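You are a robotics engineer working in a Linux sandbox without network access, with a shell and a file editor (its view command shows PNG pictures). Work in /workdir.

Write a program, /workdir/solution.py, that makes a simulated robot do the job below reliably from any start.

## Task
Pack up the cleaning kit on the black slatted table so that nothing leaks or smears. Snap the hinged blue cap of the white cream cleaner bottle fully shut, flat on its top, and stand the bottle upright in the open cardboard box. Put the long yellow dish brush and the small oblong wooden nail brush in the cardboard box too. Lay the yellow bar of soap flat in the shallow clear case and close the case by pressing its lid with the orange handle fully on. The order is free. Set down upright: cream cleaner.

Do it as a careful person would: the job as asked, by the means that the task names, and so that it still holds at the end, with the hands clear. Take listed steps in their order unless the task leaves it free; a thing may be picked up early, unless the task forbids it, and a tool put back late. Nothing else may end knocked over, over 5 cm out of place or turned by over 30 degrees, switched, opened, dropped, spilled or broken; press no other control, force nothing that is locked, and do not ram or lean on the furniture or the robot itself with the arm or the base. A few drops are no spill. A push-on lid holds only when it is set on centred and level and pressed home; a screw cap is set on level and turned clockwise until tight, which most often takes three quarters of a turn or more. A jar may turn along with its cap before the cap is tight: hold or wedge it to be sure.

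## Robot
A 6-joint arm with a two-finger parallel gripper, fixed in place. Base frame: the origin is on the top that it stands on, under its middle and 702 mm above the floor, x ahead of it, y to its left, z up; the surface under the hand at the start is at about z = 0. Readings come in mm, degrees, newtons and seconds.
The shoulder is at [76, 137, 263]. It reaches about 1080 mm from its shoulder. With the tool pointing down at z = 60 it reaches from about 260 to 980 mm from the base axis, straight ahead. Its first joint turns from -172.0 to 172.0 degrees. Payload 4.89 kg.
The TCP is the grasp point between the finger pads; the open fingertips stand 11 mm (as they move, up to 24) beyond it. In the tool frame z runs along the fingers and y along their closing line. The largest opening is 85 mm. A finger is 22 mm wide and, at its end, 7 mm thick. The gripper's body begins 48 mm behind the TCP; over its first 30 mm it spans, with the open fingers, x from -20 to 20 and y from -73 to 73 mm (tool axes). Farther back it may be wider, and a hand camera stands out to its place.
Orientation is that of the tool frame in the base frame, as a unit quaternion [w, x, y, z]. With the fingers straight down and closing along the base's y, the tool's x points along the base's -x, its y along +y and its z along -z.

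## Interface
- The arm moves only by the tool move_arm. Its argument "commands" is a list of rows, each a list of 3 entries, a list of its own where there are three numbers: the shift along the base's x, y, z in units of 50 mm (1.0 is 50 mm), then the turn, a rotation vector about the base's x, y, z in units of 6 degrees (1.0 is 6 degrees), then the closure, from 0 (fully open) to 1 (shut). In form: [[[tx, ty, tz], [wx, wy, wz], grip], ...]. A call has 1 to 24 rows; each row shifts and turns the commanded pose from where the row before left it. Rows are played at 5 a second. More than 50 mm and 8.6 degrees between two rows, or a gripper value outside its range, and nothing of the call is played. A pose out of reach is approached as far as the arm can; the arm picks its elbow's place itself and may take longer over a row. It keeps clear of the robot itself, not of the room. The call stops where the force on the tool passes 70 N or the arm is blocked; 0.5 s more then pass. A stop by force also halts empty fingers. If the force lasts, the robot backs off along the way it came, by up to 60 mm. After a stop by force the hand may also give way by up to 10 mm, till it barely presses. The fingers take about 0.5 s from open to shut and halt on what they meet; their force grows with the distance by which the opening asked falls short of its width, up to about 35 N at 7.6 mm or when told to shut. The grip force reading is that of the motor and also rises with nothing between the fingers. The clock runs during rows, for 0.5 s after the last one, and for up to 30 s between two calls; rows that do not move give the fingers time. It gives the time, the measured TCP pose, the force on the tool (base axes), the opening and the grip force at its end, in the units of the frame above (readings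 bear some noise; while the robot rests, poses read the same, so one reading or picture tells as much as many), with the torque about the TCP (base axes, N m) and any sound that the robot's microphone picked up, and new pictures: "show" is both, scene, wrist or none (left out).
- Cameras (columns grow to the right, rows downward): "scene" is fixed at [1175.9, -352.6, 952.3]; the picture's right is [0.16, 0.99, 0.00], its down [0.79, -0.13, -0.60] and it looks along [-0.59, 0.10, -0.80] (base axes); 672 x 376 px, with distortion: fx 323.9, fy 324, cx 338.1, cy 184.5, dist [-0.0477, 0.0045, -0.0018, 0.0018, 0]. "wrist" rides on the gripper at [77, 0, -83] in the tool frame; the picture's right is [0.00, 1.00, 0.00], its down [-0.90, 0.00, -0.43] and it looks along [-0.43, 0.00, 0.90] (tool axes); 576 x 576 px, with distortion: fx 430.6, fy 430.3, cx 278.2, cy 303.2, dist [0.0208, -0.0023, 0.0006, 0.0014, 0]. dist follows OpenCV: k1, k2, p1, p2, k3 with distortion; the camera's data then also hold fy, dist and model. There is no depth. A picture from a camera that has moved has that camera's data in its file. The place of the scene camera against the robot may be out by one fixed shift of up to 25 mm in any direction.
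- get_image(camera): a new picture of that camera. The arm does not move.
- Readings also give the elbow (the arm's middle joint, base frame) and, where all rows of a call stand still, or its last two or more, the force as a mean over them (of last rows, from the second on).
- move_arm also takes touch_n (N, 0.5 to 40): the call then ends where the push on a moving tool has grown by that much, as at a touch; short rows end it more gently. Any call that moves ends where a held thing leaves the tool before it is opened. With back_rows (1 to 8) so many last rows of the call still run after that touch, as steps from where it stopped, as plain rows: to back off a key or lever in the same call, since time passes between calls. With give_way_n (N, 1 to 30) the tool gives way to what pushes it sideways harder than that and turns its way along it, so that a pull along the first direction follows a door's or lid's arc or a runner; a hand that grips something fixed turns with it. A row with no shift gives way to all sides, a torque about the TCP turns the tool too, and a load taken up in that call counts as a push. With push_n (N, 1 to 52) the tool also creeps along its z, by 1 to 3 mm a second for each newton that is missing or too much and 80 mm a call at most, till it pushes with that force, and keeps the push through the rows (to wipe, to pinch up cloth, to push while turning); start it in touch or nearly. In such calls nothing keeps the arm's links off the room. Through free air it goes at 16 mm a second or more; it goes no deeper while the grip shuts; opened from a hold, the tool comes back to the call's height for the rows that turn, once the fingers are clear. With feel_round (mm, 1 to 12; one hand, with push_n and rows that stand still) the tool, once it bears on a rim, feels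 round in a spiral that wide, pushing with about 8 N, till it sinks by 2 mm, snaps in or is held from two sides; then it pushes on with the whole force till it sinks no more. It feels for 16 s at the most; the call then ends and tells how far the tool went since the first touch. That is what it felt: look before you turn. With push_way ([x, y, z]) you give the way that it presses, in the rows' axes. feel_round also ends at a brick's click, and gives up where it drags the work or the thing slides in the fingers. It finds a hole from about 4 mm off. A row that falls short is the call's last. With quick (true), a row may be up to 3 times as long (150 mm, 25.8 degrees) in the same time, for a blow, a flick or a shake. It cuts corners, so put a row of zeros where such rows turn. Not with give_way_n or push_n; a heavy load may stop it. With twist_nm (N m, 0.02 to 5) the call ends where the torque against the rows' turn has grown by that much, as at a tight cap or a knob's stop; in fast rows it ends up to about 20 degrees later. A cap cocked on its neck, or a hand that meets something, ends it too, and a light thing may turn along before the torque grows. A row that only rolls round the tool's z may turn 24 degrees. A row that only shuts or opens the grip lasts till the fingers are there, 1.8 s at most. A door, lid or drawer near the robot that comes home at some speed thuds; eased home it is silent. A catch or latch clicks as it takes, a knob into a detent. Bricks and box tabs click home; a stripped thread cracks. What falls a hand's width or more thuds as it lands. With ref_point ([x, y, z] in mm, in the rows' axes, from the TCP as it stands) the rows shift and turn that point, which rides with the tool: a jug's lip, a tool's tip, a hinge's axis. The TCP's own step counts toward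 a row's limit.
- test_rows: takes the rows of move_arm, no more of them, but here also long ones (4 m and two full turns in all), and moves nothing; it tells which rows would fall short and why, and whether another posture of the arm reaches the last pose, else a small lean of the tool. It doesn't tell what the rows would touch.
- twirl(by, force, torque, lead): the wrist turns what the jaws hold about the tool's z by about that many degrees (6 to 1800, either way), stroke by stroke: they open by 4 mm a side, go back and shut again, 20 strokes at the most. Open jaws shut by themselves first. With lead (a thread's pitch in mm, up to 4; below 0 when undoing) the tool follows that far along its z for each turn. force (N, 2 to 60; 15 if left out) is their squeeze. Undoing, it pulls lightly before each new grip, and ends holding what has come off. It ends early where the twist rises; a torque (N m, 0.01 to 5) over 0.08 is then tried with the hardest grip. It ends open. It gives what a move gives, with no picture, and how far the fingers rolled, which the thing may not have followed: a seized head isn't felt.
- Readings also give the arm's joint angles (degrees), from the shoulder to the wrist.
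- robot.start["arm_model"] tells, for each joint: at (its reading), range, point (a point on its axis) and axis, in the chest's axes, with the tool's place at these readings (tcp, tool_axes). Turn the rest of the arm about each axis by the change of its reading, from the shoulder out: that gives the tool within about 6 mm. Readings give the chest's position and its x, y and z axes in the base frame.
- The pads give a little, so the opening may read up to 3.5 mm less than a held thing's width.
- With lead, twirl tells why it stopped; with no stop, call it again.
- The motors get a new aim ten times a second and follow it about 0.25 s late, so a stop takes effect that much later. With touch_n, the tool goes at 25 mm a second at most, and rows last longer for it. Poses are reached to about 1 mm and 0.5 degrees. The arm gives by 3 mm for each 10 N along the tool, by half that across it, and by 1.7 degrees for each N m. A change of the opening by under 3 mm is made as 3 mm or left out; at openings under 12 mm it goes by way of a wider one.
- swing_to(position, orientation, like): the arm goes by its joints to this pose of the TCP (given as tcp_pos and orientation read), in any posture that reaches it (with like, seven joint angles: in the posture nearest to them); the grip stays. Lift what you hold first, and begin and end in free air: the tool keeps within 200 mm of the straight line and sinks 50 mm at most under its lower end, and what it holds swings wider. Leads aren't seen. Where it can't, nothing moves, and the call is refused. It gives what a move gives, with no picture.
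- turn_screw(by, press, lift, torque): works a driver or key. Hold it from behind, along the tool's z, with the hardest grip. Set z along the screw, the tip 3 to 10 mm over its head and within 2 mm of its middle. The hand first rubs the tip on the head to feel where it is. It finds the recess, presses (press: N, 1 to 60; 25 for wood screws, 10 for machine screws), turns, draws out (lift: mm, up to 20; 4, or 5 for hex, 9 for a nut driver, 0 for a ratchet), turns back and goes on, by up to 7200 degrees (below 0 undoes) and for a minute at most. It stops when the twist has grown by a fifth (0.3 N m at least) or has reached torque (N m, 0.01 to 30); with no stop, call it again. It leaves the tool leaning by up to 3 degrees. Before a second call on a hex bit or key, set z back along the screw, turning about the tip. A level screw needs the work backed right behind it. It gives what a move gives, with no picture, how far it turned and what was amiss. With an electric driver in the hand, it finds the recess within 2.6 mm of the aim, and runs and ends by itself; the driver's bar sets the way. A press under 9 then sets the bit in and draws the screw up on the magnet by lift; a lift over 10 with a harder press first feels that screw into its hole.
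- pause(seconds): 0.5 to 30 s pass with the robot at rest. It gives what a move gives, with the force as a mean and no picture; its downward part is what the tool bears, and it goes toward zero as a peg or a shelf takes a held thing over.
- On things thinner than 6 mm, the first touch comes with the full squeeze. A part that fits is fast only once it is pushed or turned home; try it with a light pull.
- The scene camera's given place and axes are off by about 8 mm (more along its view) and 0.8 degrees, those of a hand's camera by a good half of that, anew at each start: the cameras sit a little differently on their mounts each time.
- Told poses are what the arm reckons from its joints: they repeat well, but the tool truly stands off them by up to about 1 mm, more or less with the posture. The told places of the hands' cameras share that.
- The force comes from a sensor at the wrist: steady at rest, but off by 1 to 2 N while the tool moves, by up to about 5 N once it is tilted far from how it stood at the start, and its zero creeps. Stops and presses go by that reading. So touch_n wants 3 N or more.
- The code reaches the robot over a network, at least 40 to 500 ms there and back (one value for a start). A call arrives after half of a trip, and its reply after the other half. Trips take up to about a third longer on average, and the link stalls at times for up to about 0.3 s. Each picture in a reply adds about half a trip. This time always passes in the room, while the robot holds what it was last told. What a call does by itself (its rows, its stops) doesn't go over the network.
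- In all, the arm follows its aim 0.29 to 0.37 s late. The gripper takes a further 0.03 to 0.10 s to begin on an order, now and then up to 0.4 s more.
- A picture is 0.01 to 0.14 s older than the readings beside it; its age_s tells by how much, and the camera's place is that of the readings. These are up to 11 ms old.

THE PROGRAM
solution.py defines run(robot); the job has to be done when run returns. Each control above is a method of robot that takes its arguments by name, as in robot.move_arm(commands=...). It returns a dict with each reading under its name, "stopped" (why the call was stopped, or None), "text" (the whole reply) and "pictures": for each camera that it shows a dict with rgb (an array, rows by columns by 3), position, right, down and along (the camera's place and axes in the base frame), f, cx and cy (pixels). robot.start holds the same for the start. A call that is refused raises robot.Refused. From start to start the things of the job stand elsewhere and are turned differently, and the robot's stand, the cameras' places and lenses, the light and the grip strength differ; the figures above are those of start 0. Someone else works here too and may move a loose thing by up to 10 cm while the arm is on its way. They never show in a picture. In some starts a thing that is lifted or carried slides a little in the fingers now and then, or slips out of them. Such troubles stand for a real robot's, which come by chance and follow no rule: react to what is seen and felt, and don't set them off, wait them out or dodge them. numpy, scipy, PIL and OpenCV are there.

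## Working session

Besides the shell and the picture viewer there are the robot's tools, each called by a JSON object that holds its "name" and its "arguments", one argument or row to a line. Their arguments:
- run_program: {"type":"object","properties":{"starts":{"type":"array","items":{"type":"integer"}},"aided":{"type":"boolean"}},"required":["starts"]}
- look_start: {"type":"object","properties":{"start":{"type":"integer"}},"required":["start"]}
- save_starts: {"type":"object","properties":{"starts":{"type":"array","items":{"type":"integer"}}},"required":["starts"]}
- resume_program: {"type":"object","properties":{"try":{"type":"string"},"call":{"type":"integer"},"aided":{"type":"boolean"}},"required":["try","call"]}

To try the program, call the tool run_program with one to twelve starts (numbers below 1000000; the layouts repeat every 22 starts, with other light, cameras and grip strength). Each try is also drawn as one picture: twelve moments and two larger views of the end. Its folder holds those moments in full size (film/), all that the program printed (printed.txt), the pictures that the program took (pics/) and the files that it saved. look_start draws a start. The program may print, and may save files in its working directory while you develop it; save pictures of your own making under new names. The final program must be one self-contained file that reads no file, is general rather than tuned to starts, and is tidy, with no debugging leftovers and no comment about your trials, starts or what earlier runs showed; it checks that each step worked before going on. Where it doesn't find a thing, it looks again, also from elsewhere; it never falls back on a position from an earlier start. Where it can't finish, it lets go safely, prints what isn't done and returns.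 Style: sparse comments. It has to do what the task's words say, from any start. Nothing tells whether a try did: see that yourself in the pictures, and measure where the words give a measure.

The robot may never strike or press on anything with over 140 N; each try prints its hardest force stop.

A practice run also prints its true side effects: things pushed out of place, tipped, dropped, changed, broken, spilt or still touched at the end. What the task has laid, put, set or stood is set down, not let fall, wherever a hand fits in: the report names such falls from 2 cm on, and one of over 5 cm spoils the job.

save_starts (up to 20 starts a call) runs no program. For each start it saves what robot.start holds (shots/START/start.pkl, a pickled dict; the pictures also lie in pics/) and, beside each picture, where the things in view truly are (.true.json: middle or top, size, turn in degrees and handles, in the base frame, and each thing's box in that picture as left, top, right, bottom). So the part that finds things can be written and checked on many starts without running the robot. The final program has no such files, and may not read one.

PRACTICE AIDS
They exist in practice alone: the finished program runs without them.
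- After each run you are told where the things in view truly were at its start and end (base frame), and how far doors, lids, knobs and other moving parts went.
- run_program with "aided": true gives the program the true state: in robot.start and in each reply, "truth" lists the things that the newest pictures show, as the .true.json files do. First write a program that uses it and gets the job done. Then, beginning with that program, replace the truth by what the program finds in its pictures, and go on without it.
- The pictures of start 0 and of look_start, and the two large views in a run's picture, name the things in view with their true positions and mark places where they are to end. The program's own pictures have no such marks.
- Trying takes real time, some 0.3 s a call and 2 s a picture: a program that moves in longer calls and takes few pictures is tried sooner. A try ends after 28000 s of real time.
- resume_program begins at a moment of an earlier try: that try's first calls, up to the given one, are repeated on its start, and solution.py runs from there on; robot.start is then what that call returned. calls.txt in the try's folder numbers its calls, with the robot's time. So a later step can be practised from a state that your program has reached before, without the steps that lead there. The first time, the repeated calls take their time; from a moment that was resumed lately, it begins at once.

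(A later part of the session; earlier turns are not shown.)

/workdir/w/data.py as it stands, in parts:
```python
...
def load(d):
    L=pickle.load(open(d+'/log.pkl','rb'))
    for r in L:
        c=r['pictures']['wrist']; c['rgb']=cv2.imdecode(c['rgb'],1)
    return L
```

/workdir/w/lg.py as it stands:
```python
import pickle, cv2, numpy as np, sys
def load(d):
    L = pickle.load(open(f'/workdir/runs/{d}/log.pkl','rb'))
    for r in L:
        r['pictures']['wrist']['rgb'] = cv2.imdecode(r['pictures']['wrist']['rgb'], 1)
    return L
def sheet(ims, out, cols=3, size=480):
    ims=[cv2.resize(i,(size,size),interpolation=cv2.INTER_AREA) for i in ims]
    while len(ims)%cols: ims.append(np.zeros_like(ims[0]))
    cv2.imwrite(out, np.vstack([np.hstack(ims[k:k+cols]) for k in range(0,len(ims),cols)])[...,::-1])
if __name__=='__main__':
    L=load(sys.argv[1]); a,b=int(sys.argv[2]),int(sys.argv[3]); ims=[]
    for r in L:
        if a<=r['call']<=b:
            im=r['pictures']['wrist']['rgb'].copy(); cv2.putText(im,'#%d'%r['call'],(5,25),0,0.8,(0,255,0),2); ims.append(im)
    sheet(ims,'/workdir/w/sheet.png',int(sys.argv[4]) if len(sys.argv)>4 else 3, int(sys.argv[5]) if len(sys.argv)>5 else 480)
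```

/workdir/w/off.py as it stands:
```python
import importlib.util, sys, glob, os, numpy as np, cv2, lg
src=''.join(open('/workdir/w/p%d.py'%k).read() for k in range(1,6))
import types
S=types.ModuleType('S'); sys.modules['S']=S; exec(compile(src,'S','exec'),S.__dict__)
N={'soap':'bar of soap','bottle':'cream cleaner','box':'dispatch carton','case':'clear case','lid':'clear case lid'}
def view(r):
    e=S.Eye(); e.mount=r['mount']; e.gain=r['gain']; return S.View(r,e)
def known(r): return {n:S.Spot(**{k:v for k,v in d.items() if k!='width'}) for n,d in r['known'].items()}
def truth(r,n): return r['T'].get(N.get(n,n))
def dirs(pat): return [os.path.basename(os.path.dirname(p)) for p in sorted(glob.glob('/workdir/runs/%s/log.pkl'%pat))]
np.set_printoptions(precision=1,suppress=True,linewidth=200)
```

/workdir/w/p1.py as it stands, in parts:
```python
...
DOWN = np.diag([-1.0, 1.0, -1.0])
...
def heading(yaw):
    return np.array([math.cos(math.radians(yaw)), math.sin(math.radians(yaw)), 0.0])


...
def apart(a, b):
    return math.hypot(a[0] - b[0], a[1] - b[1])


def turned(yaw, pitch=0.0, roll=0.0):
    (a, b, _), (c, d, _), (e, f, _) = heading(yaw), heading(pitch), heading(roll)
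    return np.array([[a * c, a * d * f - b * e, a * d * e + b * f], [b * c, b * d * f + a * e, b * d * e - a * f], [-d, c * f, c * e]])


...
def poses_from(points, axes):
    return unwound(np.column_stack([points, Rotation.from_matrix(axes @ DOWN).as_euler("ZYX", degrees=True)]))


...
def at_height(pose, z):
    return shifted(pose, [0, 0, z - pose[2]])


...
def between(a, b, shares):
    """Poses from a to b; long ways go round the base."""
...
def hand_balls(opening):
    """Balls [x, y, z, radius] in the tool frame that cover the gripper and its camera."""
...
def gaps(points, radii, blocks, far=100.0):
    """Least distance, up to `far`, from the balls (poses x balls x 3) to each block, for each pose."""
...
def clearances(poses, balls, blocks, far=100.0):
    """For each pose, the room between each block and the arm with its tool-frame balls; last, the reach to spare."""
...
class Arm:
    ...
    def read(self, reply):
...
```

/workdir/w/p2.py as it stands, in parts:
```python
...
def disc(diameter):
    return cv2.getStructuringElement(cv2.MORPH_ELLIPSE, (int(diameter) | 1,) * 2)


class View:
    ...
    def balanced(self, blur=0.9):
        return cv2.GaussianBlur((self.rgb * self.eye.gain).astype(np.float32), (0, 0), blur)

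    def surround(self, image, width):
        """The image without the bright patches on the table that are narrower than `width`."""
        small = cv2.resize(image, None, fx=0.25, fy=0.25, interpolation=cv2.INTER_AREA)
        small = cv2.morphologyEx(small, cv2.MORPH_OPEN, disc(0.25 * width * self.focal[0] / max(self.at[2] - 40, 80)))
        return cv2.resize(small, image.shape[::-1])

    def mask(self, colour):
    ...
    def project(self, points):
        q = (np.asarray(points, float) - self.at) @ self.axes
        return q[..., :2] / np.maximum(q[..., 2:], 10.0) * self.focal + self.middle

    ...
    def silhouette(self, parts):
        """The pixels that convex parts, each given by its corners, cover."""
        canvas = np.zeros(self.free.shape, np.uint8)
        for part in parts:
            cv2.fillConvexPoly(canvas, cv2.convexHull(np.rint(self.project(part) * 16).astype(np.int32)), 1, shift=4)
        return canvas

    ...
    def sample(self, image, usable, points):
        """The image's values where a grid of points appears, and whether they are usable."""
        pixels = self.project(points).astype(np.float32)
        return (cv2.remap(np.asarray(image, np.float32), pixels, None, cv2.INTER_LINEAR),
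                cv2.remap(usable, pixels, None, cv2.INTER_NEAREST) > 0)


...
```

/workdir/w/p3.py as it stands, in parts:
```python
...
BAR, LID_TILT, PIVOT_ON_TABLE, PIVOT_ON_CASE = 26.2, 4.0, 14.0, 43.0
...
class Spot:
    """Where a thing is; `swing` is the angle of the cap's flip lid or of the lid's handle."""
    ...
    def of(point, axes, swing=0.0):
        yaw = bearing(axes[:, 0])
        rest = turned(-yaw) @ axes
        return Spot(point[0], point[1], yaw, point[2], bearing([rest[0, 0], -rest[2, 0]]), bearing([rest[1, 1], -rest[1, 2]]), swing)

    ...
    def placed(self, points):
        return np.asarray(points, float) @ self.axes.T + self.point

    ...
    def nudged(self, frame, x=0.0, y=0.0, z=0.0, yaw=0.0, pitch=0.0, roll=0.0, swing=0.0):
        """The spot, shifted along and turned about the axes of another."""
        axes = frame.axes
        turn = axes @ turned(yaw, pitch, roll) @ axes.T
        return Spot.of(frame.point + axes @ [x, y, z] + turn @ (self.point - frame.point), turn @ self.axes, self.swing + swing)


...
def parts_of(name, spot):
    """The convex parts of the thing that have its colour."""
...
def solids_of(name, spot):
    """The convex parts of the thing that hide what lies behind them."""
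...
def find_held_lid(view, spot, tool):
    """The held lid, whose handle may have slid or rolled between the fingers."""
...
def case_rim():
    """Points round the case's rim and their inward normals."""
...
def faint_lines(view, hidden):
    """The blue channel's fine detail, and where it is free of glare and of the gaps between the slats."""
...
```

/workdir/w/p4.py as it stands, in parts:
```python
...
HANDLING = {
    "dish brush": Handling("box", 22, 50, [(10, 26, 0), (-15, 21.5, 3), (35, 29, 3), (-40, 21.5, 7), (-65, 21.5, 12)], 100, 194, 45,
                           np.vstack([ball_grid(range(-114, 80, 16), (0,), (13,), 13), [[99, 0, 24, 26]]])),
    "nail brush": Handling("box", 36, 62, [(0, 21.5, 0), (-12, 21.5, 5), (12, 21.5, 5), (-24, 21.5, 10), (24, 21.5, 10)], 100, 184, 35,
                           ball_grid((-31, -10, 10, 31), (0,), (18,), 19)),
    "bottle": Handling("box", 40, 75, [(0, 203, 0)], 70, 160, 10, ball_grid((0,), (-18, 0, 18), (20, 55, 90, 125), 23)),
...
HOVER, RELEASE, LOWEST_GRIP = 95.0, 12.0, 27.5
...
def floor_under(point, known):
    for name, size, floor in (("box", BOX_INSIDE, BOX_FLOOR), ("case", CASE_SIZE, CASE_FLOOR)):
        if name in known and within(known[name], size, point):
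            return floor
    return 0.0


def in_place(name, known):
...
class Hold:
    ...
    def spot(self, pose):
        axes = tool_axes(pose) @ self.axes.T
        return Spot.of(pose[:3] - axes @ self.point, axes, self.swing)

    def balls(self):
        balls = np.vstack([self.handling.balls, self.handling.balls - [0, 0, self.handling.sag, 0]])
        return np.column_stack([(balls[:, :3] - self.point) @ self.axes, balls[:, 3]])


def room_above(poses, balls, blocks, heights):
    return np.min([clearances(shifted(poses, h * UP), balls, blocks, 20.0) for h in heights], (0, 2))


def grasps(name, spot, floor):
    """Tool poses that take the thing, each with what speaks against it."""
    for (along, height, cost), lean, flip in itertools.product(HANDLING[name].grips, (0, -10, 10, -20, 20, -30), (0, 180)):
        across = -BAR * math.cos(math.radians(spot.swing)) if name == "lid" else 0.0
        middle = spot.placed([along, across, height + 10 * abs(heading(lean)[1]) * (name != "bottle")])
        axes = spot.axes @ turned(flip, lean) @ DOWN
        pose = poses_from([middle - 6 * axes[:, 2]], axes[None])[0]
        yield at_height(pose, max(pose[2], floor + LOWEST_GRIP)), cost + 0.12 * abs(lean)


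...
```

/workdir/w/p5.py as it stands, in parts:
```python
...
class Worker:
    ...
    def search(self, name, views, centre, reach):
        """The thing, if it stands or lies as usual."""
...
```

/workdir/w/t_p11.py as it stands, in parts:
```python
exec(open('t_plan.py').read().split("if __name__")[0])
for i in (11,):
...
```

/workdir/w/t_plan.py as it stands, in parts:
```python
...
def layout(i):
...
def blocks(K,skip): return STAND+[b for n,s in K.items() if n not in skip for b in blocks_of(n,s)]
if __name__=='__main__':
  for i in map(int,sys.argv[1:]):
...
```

View /workdir/w/sheet.png

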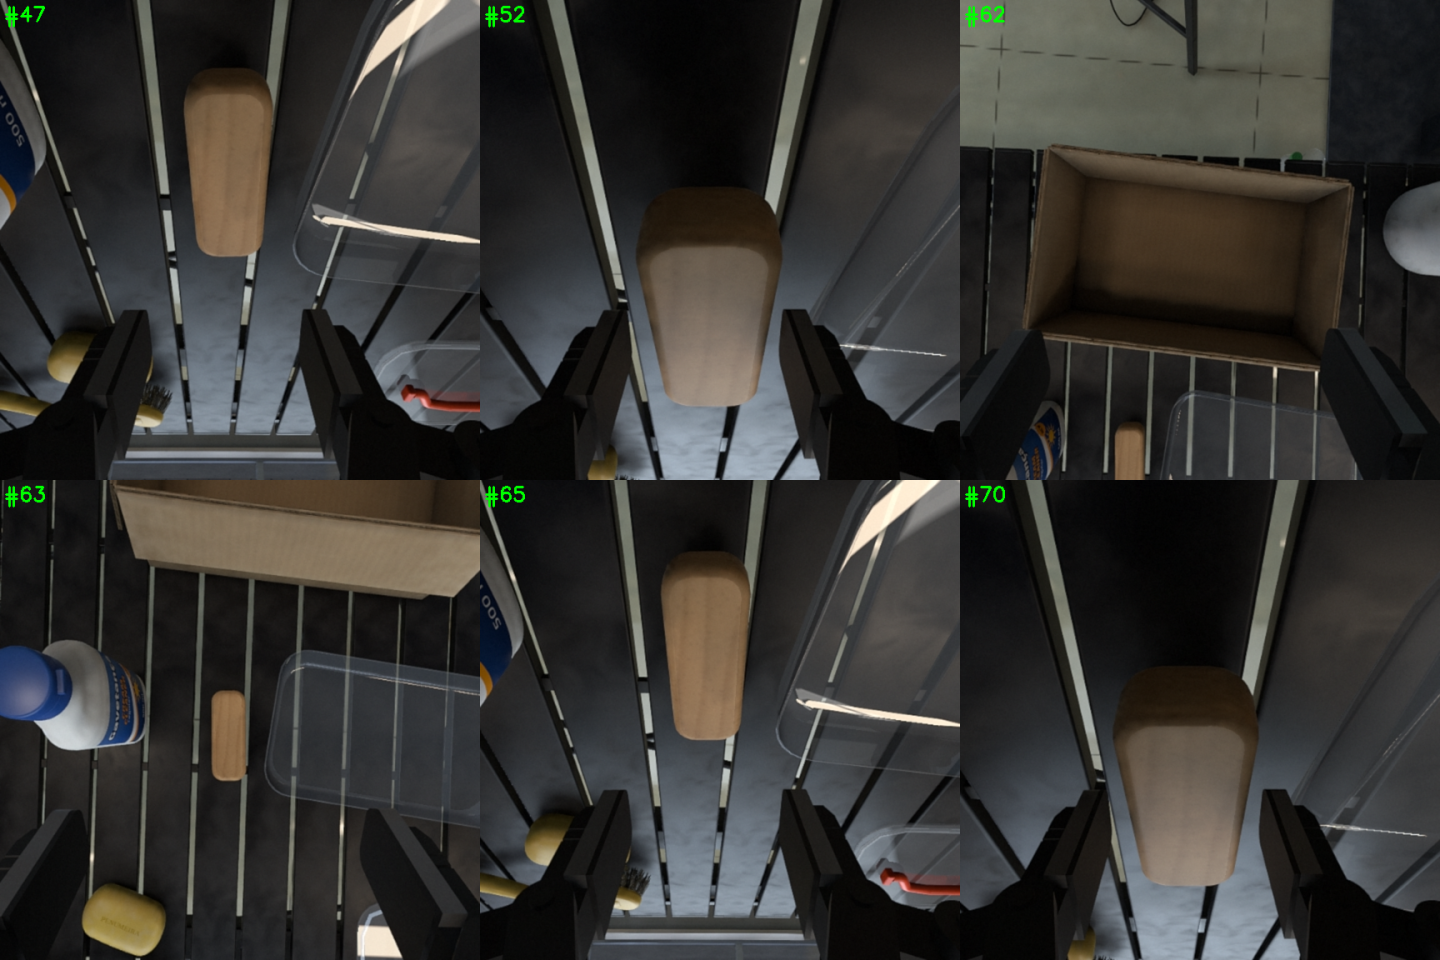

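```bash
cd /workdir/w; cat > t9.py <<'E'
from off import *
L=lg.load('021_start1'); ims=[]
for r in L:
    if r['call'] in (47,52,70):
        v=view(r); K=known(r); s=K['nail brush']
        h,sa,va=cv2.split(cv2.cvtColor(v.balanced(),cv2.COLOR_RGB2HSV))
        sh=cv2.erode(v.silhouette(S.parts_of('nail brush',s)),S.disc(9))>0
        print(r['call'],v.eye.gain,'hue',np.percentile(h[sh],[5,50,95]),'sat',100*np.percentile(sa[sh],[5,50,95]),'val',np.percentile(va[sh],[5,50,95]),'sur',np.percentile(v.surround(va,55)[sh],[5,50,95]),v.mask('wood')[sh].mean())
E
python t9.py
```

```text
47 [1. 1. 1.] hue [30.5 31.9 33.3] sat [36.3 39.9 57.2] val [ 45.1 124.3 139.5] sur [17.3 17.9 22.2] 0.9651777270957335
52 [1. 1. 1.] hue [28.9 32.6 35.5] sat [14.2 20.2 63.7] val [ 32.5 103.5 152.6] sur [4.3 5.8 9. ] 0.13547285149226898
70 [1. 1. 1.] hue [28.9 32.6 35.5] sat [14.6 20.7 64.8] val [ 31.   99.2 146.2] sur [3.5 5.8 8.1] 0.10805166910295039
```

```bash
cd /workdir/runs; grep -v "moved flat brush" 021_start10/dev.txt | cut -c1-200 | tail -22; cat 021_start10/printed.txt; grep -h "moved" 01[5-9]*/dev.txt 020*/dev.txt | grep -v "flat brush" | cut -c1-170 | head -50
```

```text
  !! #426 grasp ['lid'] the lid is not where it was
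  !! #426 pick ['lid'] the lid is not where it was
  !! #426 close_case [] the lid is not where it was
#436 t1022 search case (778.5 -300.7 0.0 y138.9 p0 r0 sw0 s0.93) err[-0.5  0.3  0. ] 
#437 t1024 search soap (779.6 -300.9 4.0 y139.7 p0 r0 sw0 s0.97) err[-0.4  0.1  0. ] 
#440 t1036 search lid None  T[550.0, -595.0, 7.0] y-45.0 t4 piv[552.0, -593.0, 14.0] h87.3
#443 t1044 search_anyhow lid (534.8 -595.3 56.6 y135.4 p-0 r-0 sw-54 s0.63) err[-15.2  -0.2  42.6] T[550.0, -595.0, 7.0] y-45.0 t4 piv[552.0, -593.0, 14.0] h87.3
#446 t1050 still_there lid True d=[3.1 1.2] dyaw -1.6 s0.46 err[-15.2  -0.2  42.6]
#451 t1059 still_there lid False d=[33.2  1.5] dyaw 0.1 s0.63 err[-15.2  -0.2  42.6]
  !! #451 grasp ['lid'] the lid is not where it was
  !! #451 pick ['lid'] the lid is not where it was
  !! #451 close_case [] the lid is not where it was
#461 t1078 search case (778.5 -301.0 0.0 y138.9 p0 r0 sw0 s0.94) err[-0.5  0.   0. ] 
#462 t1080 search soap (780.0 -300.9 4.0 y139.8 p0 r0 sw0 s0.96) err[-0.   0.1  0. ] 
#465 t1092 search lid None  T[550.0, -595.0, 7.0] y-45.0 t4 piv[552.0, -593.0, 14.0] h87.3
#468 t1101 search_anyhow lid (540.5 -612.1 48.8 y135.5 p-4 r1 sw-26 s0.58) err[-10.  -16.8  34.8] T[550.0, -595.0, 7.0] y-45.0 t4 piv[552.0, -593.0, 14.0] h87.3
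#471 t1107 still_there lid True d=[-0.4  1.1] dyaw -2.0 s0.41 err[-10.  -16.8  34.8]
#476 t1115 still_there lid False d=[44.3  1.4] dyaw -1.2 s0.82 err[-10.  -16.8  34.8]
  !! #476 grasp ['lid'] the lid is not where it was
  !! #476 pick ['lid'] the lid is not where it was
  !! #476 close_case [] the lid is not where it was
cpu 73 pictures 156
Setback in packing the nail brush: dropped on purpose
Setback in packing the dish brush: dropped on purpose
Setback in standing the bottle in the box: dropped on purpose
Setback in laying the soap in the case: dropped on purpose
Setback in closing the case: dropped on purpose
Setback in closing the case: it slipped out of the fingers
Setback in closing the case: it slipped out of the fingers
Setback in closing the case: the case is not where it was
Setback in closing the case: the lid is not where it was
Setback in closing the case: the lid is not where it was
Setback in closing the case: the lid is not where it was
Setback in closing the case: the lid is not where it was
Setback in closing the case: the lid is not where it was
Not done: closing the case
#29 t89 target_moved False held (850.1 -29.7 168.5 y-50.4 p-0.1 r14.0 sw0 s0.00) T[847.0, -32.0, 188.0] y-50.0 t14
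      moved dish brush [847.0, -32.0, 28.0] -> [851.0, -29.0, 26.0] -50.0 -50.0 tcp [822.7  -7.5  35.4]
      moved nail brush [522.0, -141.0, 17.0] -> [491.0, -65.0, 17.0] -102.0 -103.0 tcp [ 522.3 -142.9   43.9]
#68 t181 target_moved False held (806.8 -82.0 166.3 y80.2 p-0.1 r0.0 sw0 s0.00) T[806.0, -82.0, 183.0] y80.0 t0
#110 t277 target_moved False held (737.0 -4.2 165.7 y34.6 p0.1 r0.3 sw0 s0.00) T[737.0, -4.0, 269.0] y130.0 t0
      moved cream cleaner [737.0, -5.0, 109.0] -> [744.0, 0.0, 109.0] 130.0 129.0 tcp [738.   -5.  196.9]
#130 t323 target_moved False held (652.2 -345.7 64.0 y110.0 p-0.0 r0.3 sw0 s0.00) T[652.0, -345.0, 79.0] y110.0 t4
#153 t375 target_moved False held (651.8 -345.9 102.7 y-40.0 p-0.2 r0.4 sw0 s0.00) T[651.0, -347.0, 95.0] y-40.0 t0 piv[652.0, -346.0, 103.0] h0.1
#43 t132 target_moved False held (841.4 21.5 168.6 y-39.3 p0.0 r14.0 sw0 s0.00) T[840.0, 18.0, 184.0] y-39.0 t14
      moved dish brush [839.0, 17.0, 28.0] -> [843.0, 21.0, 26.0] -40.0 -39.0 tcp [810.7  37.7  36.4]
#67 t198 target_moved False held (833.7 -61.2 169.9 y-94.2 p-0.5 r14.0 sw0 s0.00) T[831.0, -60.0, 183.0] y-93.0 t15
      moved nail brush [831.0, -60.0, 30.0] -> [834.0, -58.0, 23.0] -93.0 -95.0 tcp [828.3 -42.2  45.5]
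#108 t300 target_moved False held (762.5 3.5 165.6 y70.2 p-0.0 r0.0 sw0 s0.00) T[763.0, 5.0, 269.0] y-20.0 t0
#131 t359 target_moved False held (708.3 -274.1 63.7 y97.6 p0.1 r-0.1 sw0 s0.00) T[708.0, -274.0, 77.0] y-82.0 t6
#153 t413 target_moved False held (708.0 -273.3 103.4 y-52.3 p0.3 r-0.2 sw0 s0.00) T[706.0, -275.0, 94.0] y-52.0 t3 piv[708.0, -274.0, 101.0] h3.0
#28 t86 target_moved False held (802.7 -7.9 168.6 y-36.5 p-0.1 r14.2 sw0 s0.00) T[801.0, -11.0, 186.0] y-36.0 t14
      moved dish brush [800.0, -11.0, 28.0] -> [804.0, -7.0, 26.0] -37.0 -36.0 tcp [771.8   6.3  35.7]
      moved dish brush [803.0, -7.0, 26.0] -> [825.0, 27.0, 26.0] -36.0 -36.0 tcp [ 738.6 -138.6  191.2]
      moved dispatch carton [783.0, -37.0, 65.0] -> [805.0, -2.0, 65.0] 134.0 134.0 tcp [ 738.6 -138.6  191.2]
      moved dish brush [825.0, 27.0, 26.0] -> [859.0, 64.0, 26.0] -36.0 -25.0 tcp [ 810.1 -119.2  196.3]
      moved dispatch carton [805.0, -2.0, 65.0] -> [845.0, 31.0, 65.0] 134.0 146.0 tcp [ 810.1 -119.2  196.3]
#51 t148 target_moved True held (810.1 -103.3 165.3 y-91.3 p0.1 r-0.0 sw0 s0.00) T[810.0, -116.0, 148.0] y89.0 t57
#55 t162 target_moved False held (853.7 37.7 165.7 y-4.7 p-0.5 r-0.2 sw0 s0.00) T[867.0, 37.0, 148.0] y176.0 t57
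      moved dish brush [858.0, 63.0, 26.0] -> [861.0, 68.0, 26.0] -25.0 -26.0 tcp [869.8  37.  101.8]
      moved dish brush [860.0, 67.0, 26.0] -> [532.0, -387.0, 26.0] -26.0 -90.0 tcp [ 508.4 -483.5  139.5]
      moved dispatch carton [845.0, 31.0, 65.0] -> [587.0, -403.0, 65.0] 146.0 79.0 tcp [ 508.4 -483.5  139.5]
      moved bar of soap [477.0, -266.0, 15.0] -> [471.0, -266.0, 15.0] 131.0 126.0 tcp [ 508.4 -483.5  139.5]
      moved clear case [714.0, -324.0, 17.0] -> [375.0, -467.0, 17.0] -29.0 -108.0 tcp [ 508.4 -483.5  139.5]
      moved dish brush [532.0, -387.0, 26.0] -> [454.0, -448.0, 35.0] -90.0 -118.0 tcp [ 370.6 -537.9  131.4]
      moved dispatch carton [587.0, -403.0, 65.0] -> [495.0, -485.0, 65.0] 79.0 51.0 tcp [ 370.6 -537.9  131.4]
      moved clear case [375.0, -467.0, 17.0] -> [303.0, -442.0, 17.0] -108.0 -129.0 tcp [ 370.6 -537.9  131.4]
      moved dish brush [453.0, -448.0, 34.0] -> [450.0, -441.0, 26.0] -118.0 -120.0 tcp [ 368.1 -538.   130. ]
      moved dispatch carton [494.0, -486.0, 65.0] -> [489.0, -484.0, 65.0] 50.0 49.0 tcp [ 368.1 -538.   130. ]
      moved nail brush [376.0, -534.0, 81.0] -> [371.0, -527.0, 81.0] 43.0 47.0 tcp [ 368.1 -538.   130. ]
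      moved clear case [302.0, -441.0, 17.0] -> [297.0, -435.0, 17.0] -129.0 -132.0 tcp [ 368.1 -538.   130. ]
#167 t494 target_moved False held (518.9 -382.2 165.0 y108.4 p-0.3 r0.1 sw0 s0.00) T[520.0, -383.0, 268.0] y-161.0 t0
      moved nail brush [371.0, -527.0, 81.0] -> [367.0, -505.0, 24.0] 47.0 48.0 tcp [ 520.1 -384.   234.4]
      moved cream cleaner [386.0, -74.0, 48.0] -> [384.0, -79.0, 39.0] 160.0 139.0 tcp [473.7  28.4 332.6]
#29 t88 target_moved True held (827.0 22.7 168.2 y-33.6 p0.1 r14.3 sw0 s0.00) T[826.0, 20.0, 184.0] y-33.0 t11
#47 t165 target_moved False held (825.3 22.4 167.1 y-33.8 p0.3 r14.1 sw0 s0.00) T[815.0, 31.0, 166.0] y-27.0 t30
      moved dish brush [816.0, 30.0, 28.0] -> [818.0, 33.0, 26.0] -33.0 -33.0 tcp [793.6  39.1  38.4]
#71 t221 target_moved False held (788.2 -32.8 165.9 y92.0 p0.0 r0.0 sw0 s0.00) T[787.0, -32.0, 183.0] y-88.0 t1
#112 t307 target_moved False held (712.9 12.7 165.3 y46.4 p0.2 r0.2 sw0 s0.00) T[712.0, 13.0, 269.0] y140.0 t0
      moved bar of soap [349.0, -184.0, 15.0] -> [348.0, -284.0, 15.0] -72.0 -70.0 tcp [ 348.8 -184.7   40.7]
#149 t387 target_moved False held (740.1 -328.3 63.7 y137.4 p0.1 r0.2 sw0 s0.00) T[740.0, -328.0, 78.0] y-42.0 t4
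#170 t435 target_moved False held (740.1 -328.7 103.0 y-12.8 p-0.3 r-0.1 sw0 s0.00) T[740.0, -332.0, 91.0] y-13.0 t5 piv[740.0, -329.0, 98.0] h7.2
      moved bar of soap [743.0, -328.0, 19.0] -> [741.0, -327.0, 24.0] -42.0 -43.0 tcp [ 733.9 -353.6   65.9]
      moved clear case [742.0, -329.0, 17.0] -> [740.0, -328.0, 22.0] 167.0 167.0 tcp [ 733.9 -353.6   65.9]
      moved bar of soap [741.0, -327.0, 24.0] -> [742.0, -328.0, 19.0] -43.0 -43.0 tcp [ 734.5 -354.2   60.7]
      moved clear case [740.0, -328.0, 22.0] -> [741.0, -329.0, 17.0] 167.0 167.0 tcp [ 734.5 -354.2   60.7]
```

View /workdir/runs/021_start10/film.png

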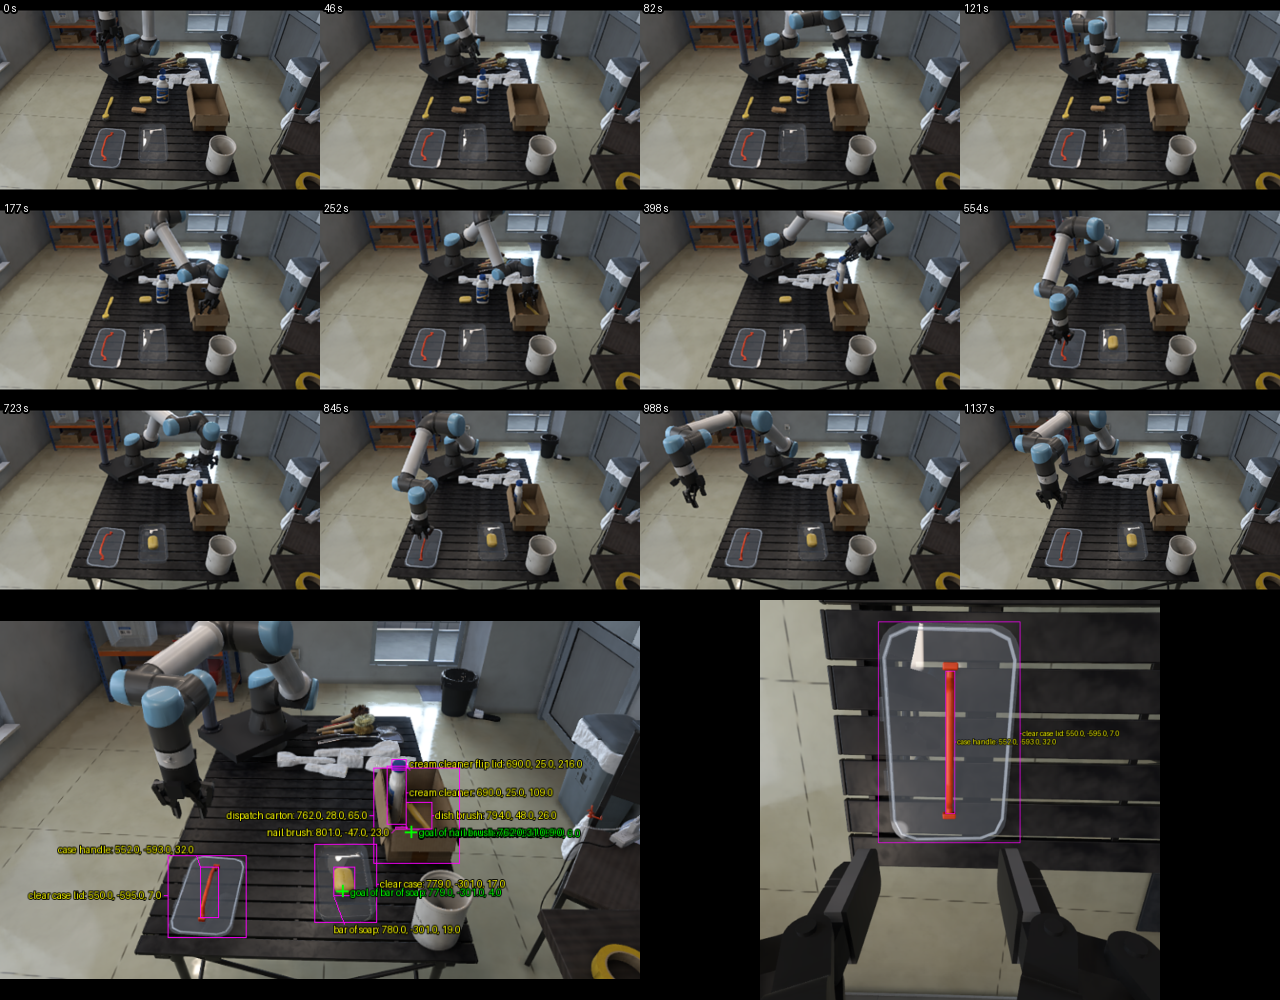

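```bash
cd /workdir/runs; python - <<'E'
import re,glob,numpy as np,collections
D=collections.defaultdict(list)
for f in glob.glob('0*/dev.txt'):
    for l in open(f):
        m=re.search(r'(search|search_anyhow) case \(.* s([\d.]+)\) err\[\s*(\S+)\s+(\S+)',l)
        if m: D['case '+('ok' if np.hypot(float(m[3]),float(m[4]))<4 else 'BAD')].append(float(m[2]))
        m=re.search(r'still_there (.*) True .* s([\d.]+) ',l)
        if m: D['still '+m[1]].append(float(m[2]))
        m=re.search(r'take_stock.*case ([\d.]+)',l)
        if m: D['stock case'].append(float(m[1]))
for k,v in D.items(): print(k,len(v),sorted(v)[:12],np.median(v))
E
cd ../w; cat > t10.py <<'E'
from off import *
pts,nor=S.case_rim()
def resp(v,case,hidden):
    layer=S.faint_lines(v,hidden)
    grid=case.placed([pts-2.5*nor,pts+1.1*nor])
    val,seen=v.sample(*layer,grid); seen=seen.all(0)
    rise=np.tanh((val[1]-val[0])/11.3)*seen
    return rise.sum()/max(seen.sum(),1),seen.sum()
ims=[]
for d in dirs('0[12][056]*'):
    try: L=lg.load(d)
    except Exception as e: continue
    for r in L:
        if r.get('held')=='soap' and 'known' in r:
            try: v=view(r); K=known(r)
            except Exception as e: print(d,e); continue
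            if S.apart(K['soap'].point,K['case'].point)>70: continue
            hid=[p for n in ('soap','box') for p in S.solids_of(n,K[n])]
            c=K['case']; rng=np.random.default_rng(0)
            loc=max(resp(v,c.nudged(c,x=x,y=y),hid) for x in (-2,0,2) for y in (-2,0,2))
            others=[resp(v,c.nudged(c,*(rng.uniform(40,100)*S.heading(rng.uniform(0,360)))[:2]),hid)[0] for _ in range(40)]
            print(d,r['call'],r['tcp_pos'][2],'%.2f %d'%resp(v,c,hid),'%.2f'%loc[0],'others %.2f %.2f'%(np.median(others),max(others)))
            im=v.rgb.copy()
            for p in v.project(c.placed(pts))[::4]: cv2.circle(im,tuple(int(x) for x in p),1,(0,255,0),-1)
            ims.append(im)
lg.sheet(ims[:6],'sheet.png',3,420)
E
python t10.py
```

```text
stock case 6 [0.65, 0.66, 0.75, 0.8, 0.8, 0.81] 0.775
still bottle 43 [0.7, 0.74, 0.77, 0.81, 0.81, 0.84, 0.84, 0.84, 0.84, 0.86, 0.86, 0.87] 0.94
still nail brush 35 [0.65, 0.68, 0.74, 0.77, 0.78, 0.79, 0.81, 0.9, 0.92, 0.92, 0.93, 0.93] 0.98
still dish brush 18 [0.9, 0.91, 0.91, 0.91, 0.97, 0.98, 0.98, 0.98, 0.99, 0.99, 0.99, 0.99] 0.99
case ok 22 [0.66, 0.71, 0.85, 0.86, 0.88, 0.88, 0.9, 0.91, 0.91, 0.93, 0.93, 0.94] 0.935
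still soap 19 [0.6, 0.61, 0.79, 0.83, 0.87, 0.92, 0.93, 0.94, 0.96, 0.97, 0.98, 0.98] 0.97
still lid 26 [0.4, 0.41, 0.43, 0.46, 0.6, 0.78, 0.94, 0.95, 0.95, 0.95, 0.95, 0.96] 0.96
case BAD 4 [0.28, 0.29, 0.31, 0.33] 0.3
015_start0 130 91.2 0.97 108 0.97 others -0.01 0.37
016_start1 131 91.9 0.86 119 0.89 others 0.00 0.25
016_start3 149 91.4 0.83 144 0.91 others -0.01 0.38
016_start6 116 91.1 0.83 142 0.83 others 0.01 0.38
016_start7 140 91.1 0.01 121 0.22 others -0.00 0.27
020_start0 131 77.4 0.72 85 0.72 others 0.01 0.74
020_start11 109 78.5 0.17 114 0.73 others -0.02 0.61
```

View /workdir/w/sheet.png

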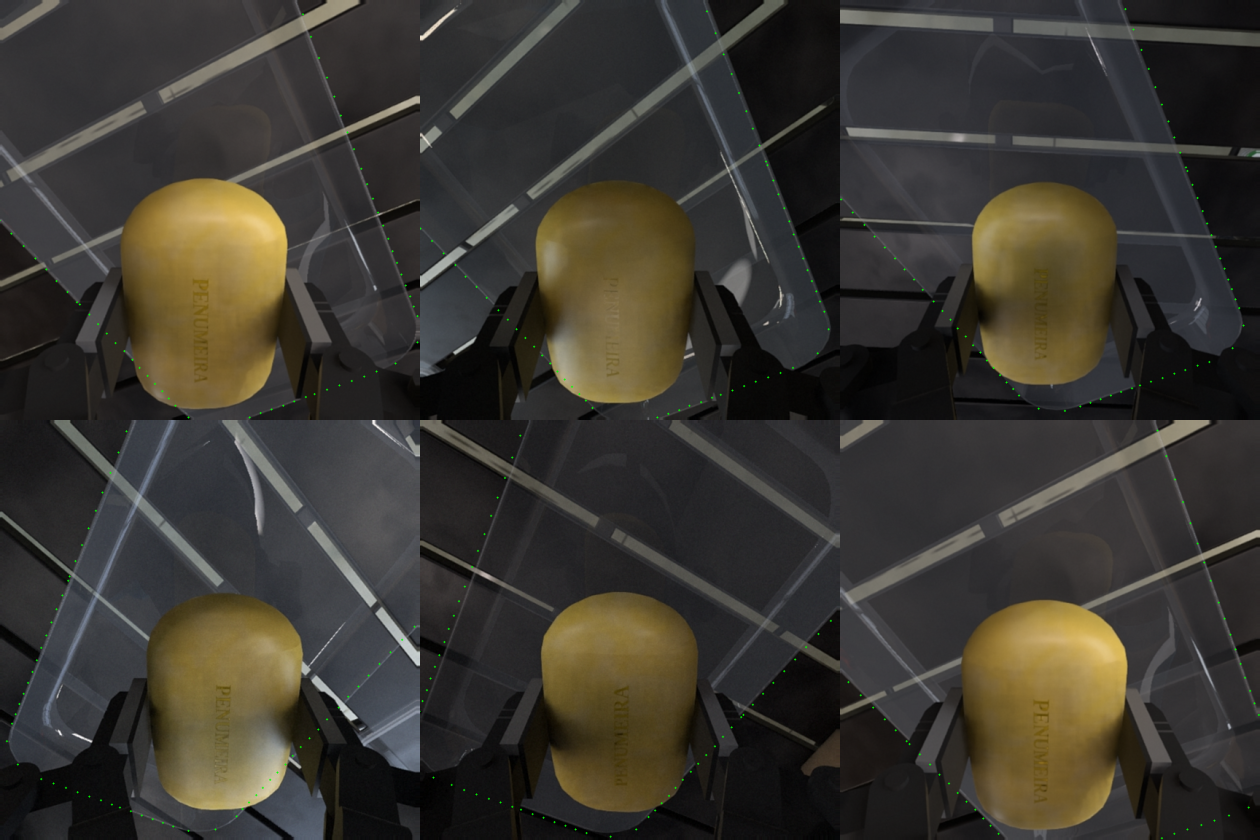

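```bash
cd /workdir/w; cat > t10.py <<'E'
from off import *
import itertools
pts,nor=S.case_rim()
def resp(v,layer,case,o=2.5,i=1.1,sc=11.3):
    grid=case.placed([pts-o*nor,pts+i*nor])
    val,seen=v.sample(*layer,grid); seen=seen.all(0)
    line=np.tanh((val[1]-val[0])/sc)*seen
    sides=[line[seen&(nor[:,k]*s>0.7)] for k in (0,1) for s in (-1,1)]
    return [(round(float(s.mean()),2),len(s)) for s in sides if len(s)>11], line.sum()/max(seen.sum(),1)
for d in dirs('0[12][056]*'):
    L=lg.load(d)
    for r in L:
        if r.get('held')=='soap' and 'known' in r:
            v=view(r); K=known(r)
            if S.apart(K['soap'].point,K['case'].point)>70: continue
            hid=[p for n in ('soap','box') for p in S.solids_of(n,K[n])]
            c=K['case']; rng=np.random.default_rng(0)
            l0=S.faint_lines(v,hid); l1=(v.balanced(1.2)[...,2],l0[1])
            for nm,layer,sc in (('detail',l0,11.3),('raw',l1,6)):
                def best(c): return max((resp(v,layer,c.nudged(c,x=x,y=y),sc=sc) for x in (-4,-2,0,2,4) for y in (-4,-2,0,2,4)),key=lambda t:t[1])
                b=best(c)
                others=[best(c.nudged(c,*(rng.uniform(40,100)*S.heading(rng.uniform(0,360)))[:2]))[1] for _ in range(30)]
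                print(d,nm,b[0],'%.2f'%b[1],'others %.2f %.2f %.2f'%tuple(np.percentile(others,[50,80,100])))
E
python t10.py
```

```text
015_start0 detail [(0.96, 78), (0.99, 21)] 0.97 others 0.06 0.21 0.74
015_start0 raw [(0.97, 78), (1.0, 21)] 0.98 others 0.10 0.38 0.84
016_start1 detail [(0.89, 20), (0.88, 89)] 0.89 others 0.11 0.23 0.86
016_start1 raw [(0.99, 20), (0.98, 89)] 0.98 others 0.07 0.35 0.89
016_start3 detail [(0.98, 19), (0.91, 34), (0.9, 90)] 0.91 others 0.06 0.12 0.86
016_start3 raw [(1.0, 19), (0.97, 34), (0.95, 90)] 0.96 others 0.08 0.24 0.86
016_start6 detail [(0.86, 22), (0.44, 33), (0.97, 88)] 0.83 others 0.09 0.14 0.60
016_start6 raw [(0.87, 22), (0.78, 33), (1.0, 88)] 0.93 others 0.09 0.26 0.89
016_start7 detail [(0.99, 17), (-0.16, 63), (0.96, 34)] 0.34 others 0.11 0.35 0.68
016_start7 raw [(0.99, 18), (0.8, 67), (0.82, 35)] 0.84 others 0.15 0.49 0.77
020_start0 detail [(0.74, 60), (0.67, 25)] 0.72 others 0.09 0.23 0.80
020_start0 raw [(0.94, 60), (1.0, 25)] 0.96 others 0.10 0.49 0.94
020_start11 detail [(0.66, 29), (0.76, 86)] 0.73 others 0.09 0.17 0.65
020_start11 raw [(0.95, 29), (0.99, 86)] 0.98 others 0.07 0.29 0.95
```

```bash
cd /workdir/w; cp p4.py p4.bak; python - <<'E'
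s=open('p4.py').read()
s=s.replace('''    for (along, height, cost), lean, flip in itertools.product(HANDLING[name].grips, (0, -10, 10, -20, 20, -30), (0, 180)):
        across = -BAR * math.cos(math.radians(spot.swing)) if name == "lid" else 0.0
        middle = spot.placed([along, across, height + 10 * abs(heading(lean)[1]) * (name != "bottle")])
        axes = spot.axes @ turned(flip, lean) @ DOWN
        pose = poses_from([middle - 6 * axes[:, 2]], axes[None])[0]
        yield at_height(pose, max(pose[2], floor + LOWEST_GRIP)), cost + 0.12 * abs(lean)
''','''    handling, rolls = HANDLING[name], (0, -15, 15, -30, 30) if name.endswith("brush") else (0, -12, 12) if name == "soap" else (0,)
    for (along, height, cost), lean, flip, roll in itertools.product(handling.grips, (0, -10, 10, -20, 20, -30), (0, 180), rolls):
        across = -BAR * math.cos(math.radians(spot.swing)) if name == "lid" else 0.0
        middle = spot.placed([along, across, height + 10 * abs(heading(lean)[1]) * (name != "bottle")])
        axes = spot.axes @ turned(flip, lean, roll) @ DOWN
        pose = poses_from([middle - 6 * axes[:, 2]], axes[None])[0]
        lowest = floor + LOWEST_GRIP + abs(heading(roll)[1]) * handling.width / 2
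        yield at_height(pose, max(pose[2], lowest)), cost + 0.12 * abs(lean) + (10 + 0.3 * abs(roll)) * (roll != 0)
''')
open('p4r.py','w').write(s)
E
cat > t_mc.py <<'E'
import sys
src=open('t_plan.py').read().split("if __name__")[0].replace("'p4')","'%s')"%sys.argv[1]); exec(src)
import collections
rng=np.random.default_rng(1); C=collections.Counter()
def feasible(n,s,K,B):
    H=HANDLING[n]
    for pose,cost in grasps(n,s,floor_under(s.point,K)):
        o=H.width+14
        if room_above(pose,hand_balls(o),B,(0,30,60,HOVER))[0]>1 and clearances(pose,hand_balls(H.width),B).min()>0: return True
    return False
for i in range(22):
    K0=layout(i)
    for n in ('nail brush','dish brush','soap'):
        H=HANDLING[n]
        for mode in ('mover','drop'):
          for k in range(12):
            K=dict(K0); K.pop('bottle')
            if n=='soap': K.pop('nail brush'); K.pop('dish brush')
            if n=='dish brush': K.pop('nail brush')
            s=replace(K[n])
            if mode=='mover':
                d=rng.uniform(50,100)*heading(rng.uniform(0,360)); s.x+=d[0]; s.y+=d[1]
            else:
                t=K[H.target]; p=between(np.array([s.x,s.y,0,0,0,0]),np.array([t.x,t.y,0,0,0,0]),[rng.uniform(0,1)])[0]
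                s.x,s.y=p[:2]+rng.normal(0,25,2); s.yaw=rng.uniform(0,360)
            s.z=floor_under(s.point,K)
            B=blocks(K,[n])
            if gaps(s.placed(H.balls[:,:3])[None],H.balls[:,3],B).min()<(5 if mode=='mover' else 0): C[mode,n,'overlap']+=1; continue
            K[n]=s
            if in_place(n,K): C[mode,n,'placed']+=1; continue
            C[mode,n,'ok' if feasible(n,s,K,B) else 'NO']+=1
for k in sorted(C): print(k,C[k])
E
(python t_mc.py p4 > a.txt &  python t_mc.py p4r > b.txt; wait); paste a.txt b.txt
```

```text
('drop', 'dish brush', 'NO') 1	('drop', 'dish brush', 'ok') 82
('drop', 'dish brush', 'ok') 81	('drop', 'dish brush', 'overlap') 180
('drop', 'dish brush', 'overlap') 180	('drop', 'dish brush', 'placed') 2
('drop', 'dish brush', 'placed') 2	('drop', 'nail brush', 'NO') 2
('drop', 'nail brush', 'NO') 4	('drop', 'nail brush', 'ok') 109
('drop', 'nail brush', 'ok') 107	('drop', 'nail brush', 'overlap') 118
('drop', 'nail brush', 'overlap') 118	('drop', 'nail brush', 'placed') 35
('drop', 'nail brush', 'placed') 35	('drop', 'soap', 'ok') 111
('drop', 'soap', 'NO') 1	('drop', 'soap', 'overlap') 130
('drop', 'soap', 'ok') 110	('drop', 'soap', 'placed') 23
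('drop', 'soap', 'overlap') 130	('mover', 'dish brush', 'ok') 227
('drop', 'soap', 'placed') 23	('mover', 'dish brush', 'overlap') 37
('mover', 'dish brush', 'NO') 2	('mover', 'nail brush', 'ok') 204
('mover', 'dish brush', 'ok') 225	('mover', 'nail brush', 'overlap') 60
('mover', 'dish brush', 'overlap') 37	('mover', 'soap', 'ok') 247
('mover', 'nail brush', 'NO') 1	('mover', 'soap', 'overlap') 17
('mover', 'nail brush', 'ok') 203	
('mover', 'nail brush', 'overlap') 60	
('mover', 'soap', 'NO') 1	
('mover', 'soap', 'ok') 246	
('mover', 'soap', 'overlap') 17	
```

```bash
cd /workdir/w; python - <<'E'
import lg
L=lg.load('020_start0')
for k,t in L[-1]['T'].items():
    if 'handle' in k or 'case' in k: print(t)
E
cat > t11.py <<'E'
from off import *
for d in dirs('0[12][056]*'):
    L=lg.load(d)
    for r in L:
        if r.get('held')=='lid':
            v=view(r); K=known(r); spot=K['lid']
            w,x,y,z=r['orientation']; tool=S.Spot.of(r['tcp_pos'],S.Rotation.from_quat([x,y,z,w]).as_matrix())
            f=S.fit_shape; last=[]
            def g(*a,**k): last.append(f(*a,**k)); return last[-1]
            S.fit_shape=g; S.find_held_lid(v,spot,tool); S.fit_shape=f; h=last[0]
            print(d,r['call'],'z%.0f'%r['tcp_pos'][2],'fit pitch %.1f roll %.1f s%.2f'%(h.pitch,h.roll,h.score),'assumed roll %.1f'%spot.roll,'true tilt',truth(r,'lid').get('tilt'),'h',r['T']['case handle']['now'])
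E
python t11.py
```

```text
{'name': 'clear case', 'centre': [653.0, -346.0, 17.0], 'size': [265.0, 155.0, 34.0], 'yaw': 140.0, 'tilt': 0, 'foot_top_z': [0.0, 34.0]}
{'name': 'clear case lid', 'centre': [651.0, -348.0, 35.0], 'size': [274.0, 168.0, 26.0], 'yaw': -40.0, 'tilt': 0, 'foot_top_z': [22.0, 48.0]}
{'name': 'case handle', 'centre': [641.0, -360.0, 43.0], 'handles': [[636.0, -366.0, 43.0]], 'moves': 'turns', 'axis': [-0.76, 0.65, 0.0], 'pivot': [653.0, -346.0, 42.0], 'now': 0.3, 'shut_open': [0.0, 180.0]}
015_start0 151 z35 fit pitch -0.8 roll 1.1 s0.96 assumed roll -4.0 true tilt 4 h 0.0
015_start0 153 z122 fit pitch -0.8 roll 5.4 s0.97 assumed roll 0.4 true tilt 0 h 0.1
015_start0 158 z83 fit pitch -0.1 roll 3.7 s0.96 assumed roll 0.1 true tilt 0 h 0.2
016_start1 151 z35 fit pitch -0.8 roll 1.9 s0.97 assumed roll -4.0 true tilt 4 h -0.0
016_start1 153 z123 fit pitch -1.3 roll 0.6 s0.97 assumed roll -0.2 true tilt 3 h 3.0
016_start1 158 z83 fit pitch -2.5 roll 5.2 s0.97 assumed roll 0.4 true tilt 2 h 3.2
016_start3 168 z34 fit pitch 2.5 roll 1.6 s0.97 assumed roll -4.0 true tilt 4 h 0.0
016_start3 170 z122 fit pitch -4.7 roll -3.9 s0.96 assumed roll -0.1 true tilt 5 h 7.2
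016_start3 172 z82 fit pitch -5.1 roll -2.0 s0.96 assumed roll 0.1 true tilt 5 h 7.3
016_start6 137 z35 fit pitch -0.6 roll 0.1 s0.97 assumed roll -4.0 true tilt 4 h -0.0
016_start6 139 z123 fit pitch -2.2 roll 5.1 s0.97 assumed roll -0.1 true tilt 0 h 0.1
016_start6 144 z82 fit pitch -1.7 roll 5.2 s0.97 assumed roll -0.2 true tilt 0 h 0.2
016_start7 158 z35 fit pitch 0.3 roll -2.1 s0.97 assumed roll -4.0 true tilt 4 h 0.0
016_start7 160 z122 fit pitch -1.0 roll 6.7 s0.97 assumed roll 0.2 true tilt 1 h 0.1
016_start7 162 z82 fit pitch -0.5 roll 6.0 s0.97 assumed roll -0.1 true tilt 0 h 0.2
020_start0 158 z107 fit pitch -0.6 roll 4.8 s0.96 assumed roll 0.2 true tilt 0 h 0.1
020_start0 164 z63 fit pitch -1.0 roll 4.9 s0.96 assumed roll -0.0 true tilt 0 h 0.5
020_start11 136 z109 fit pitch -2.2 roll 9.3 s0.97 assumed roll 0.0 true tilt 0 h 0.1
020_start11 142 z65 fit pitch -2.4 roll 9.4 s0.97 assumed roll 0.0 true tilt 0 h 0.4
```

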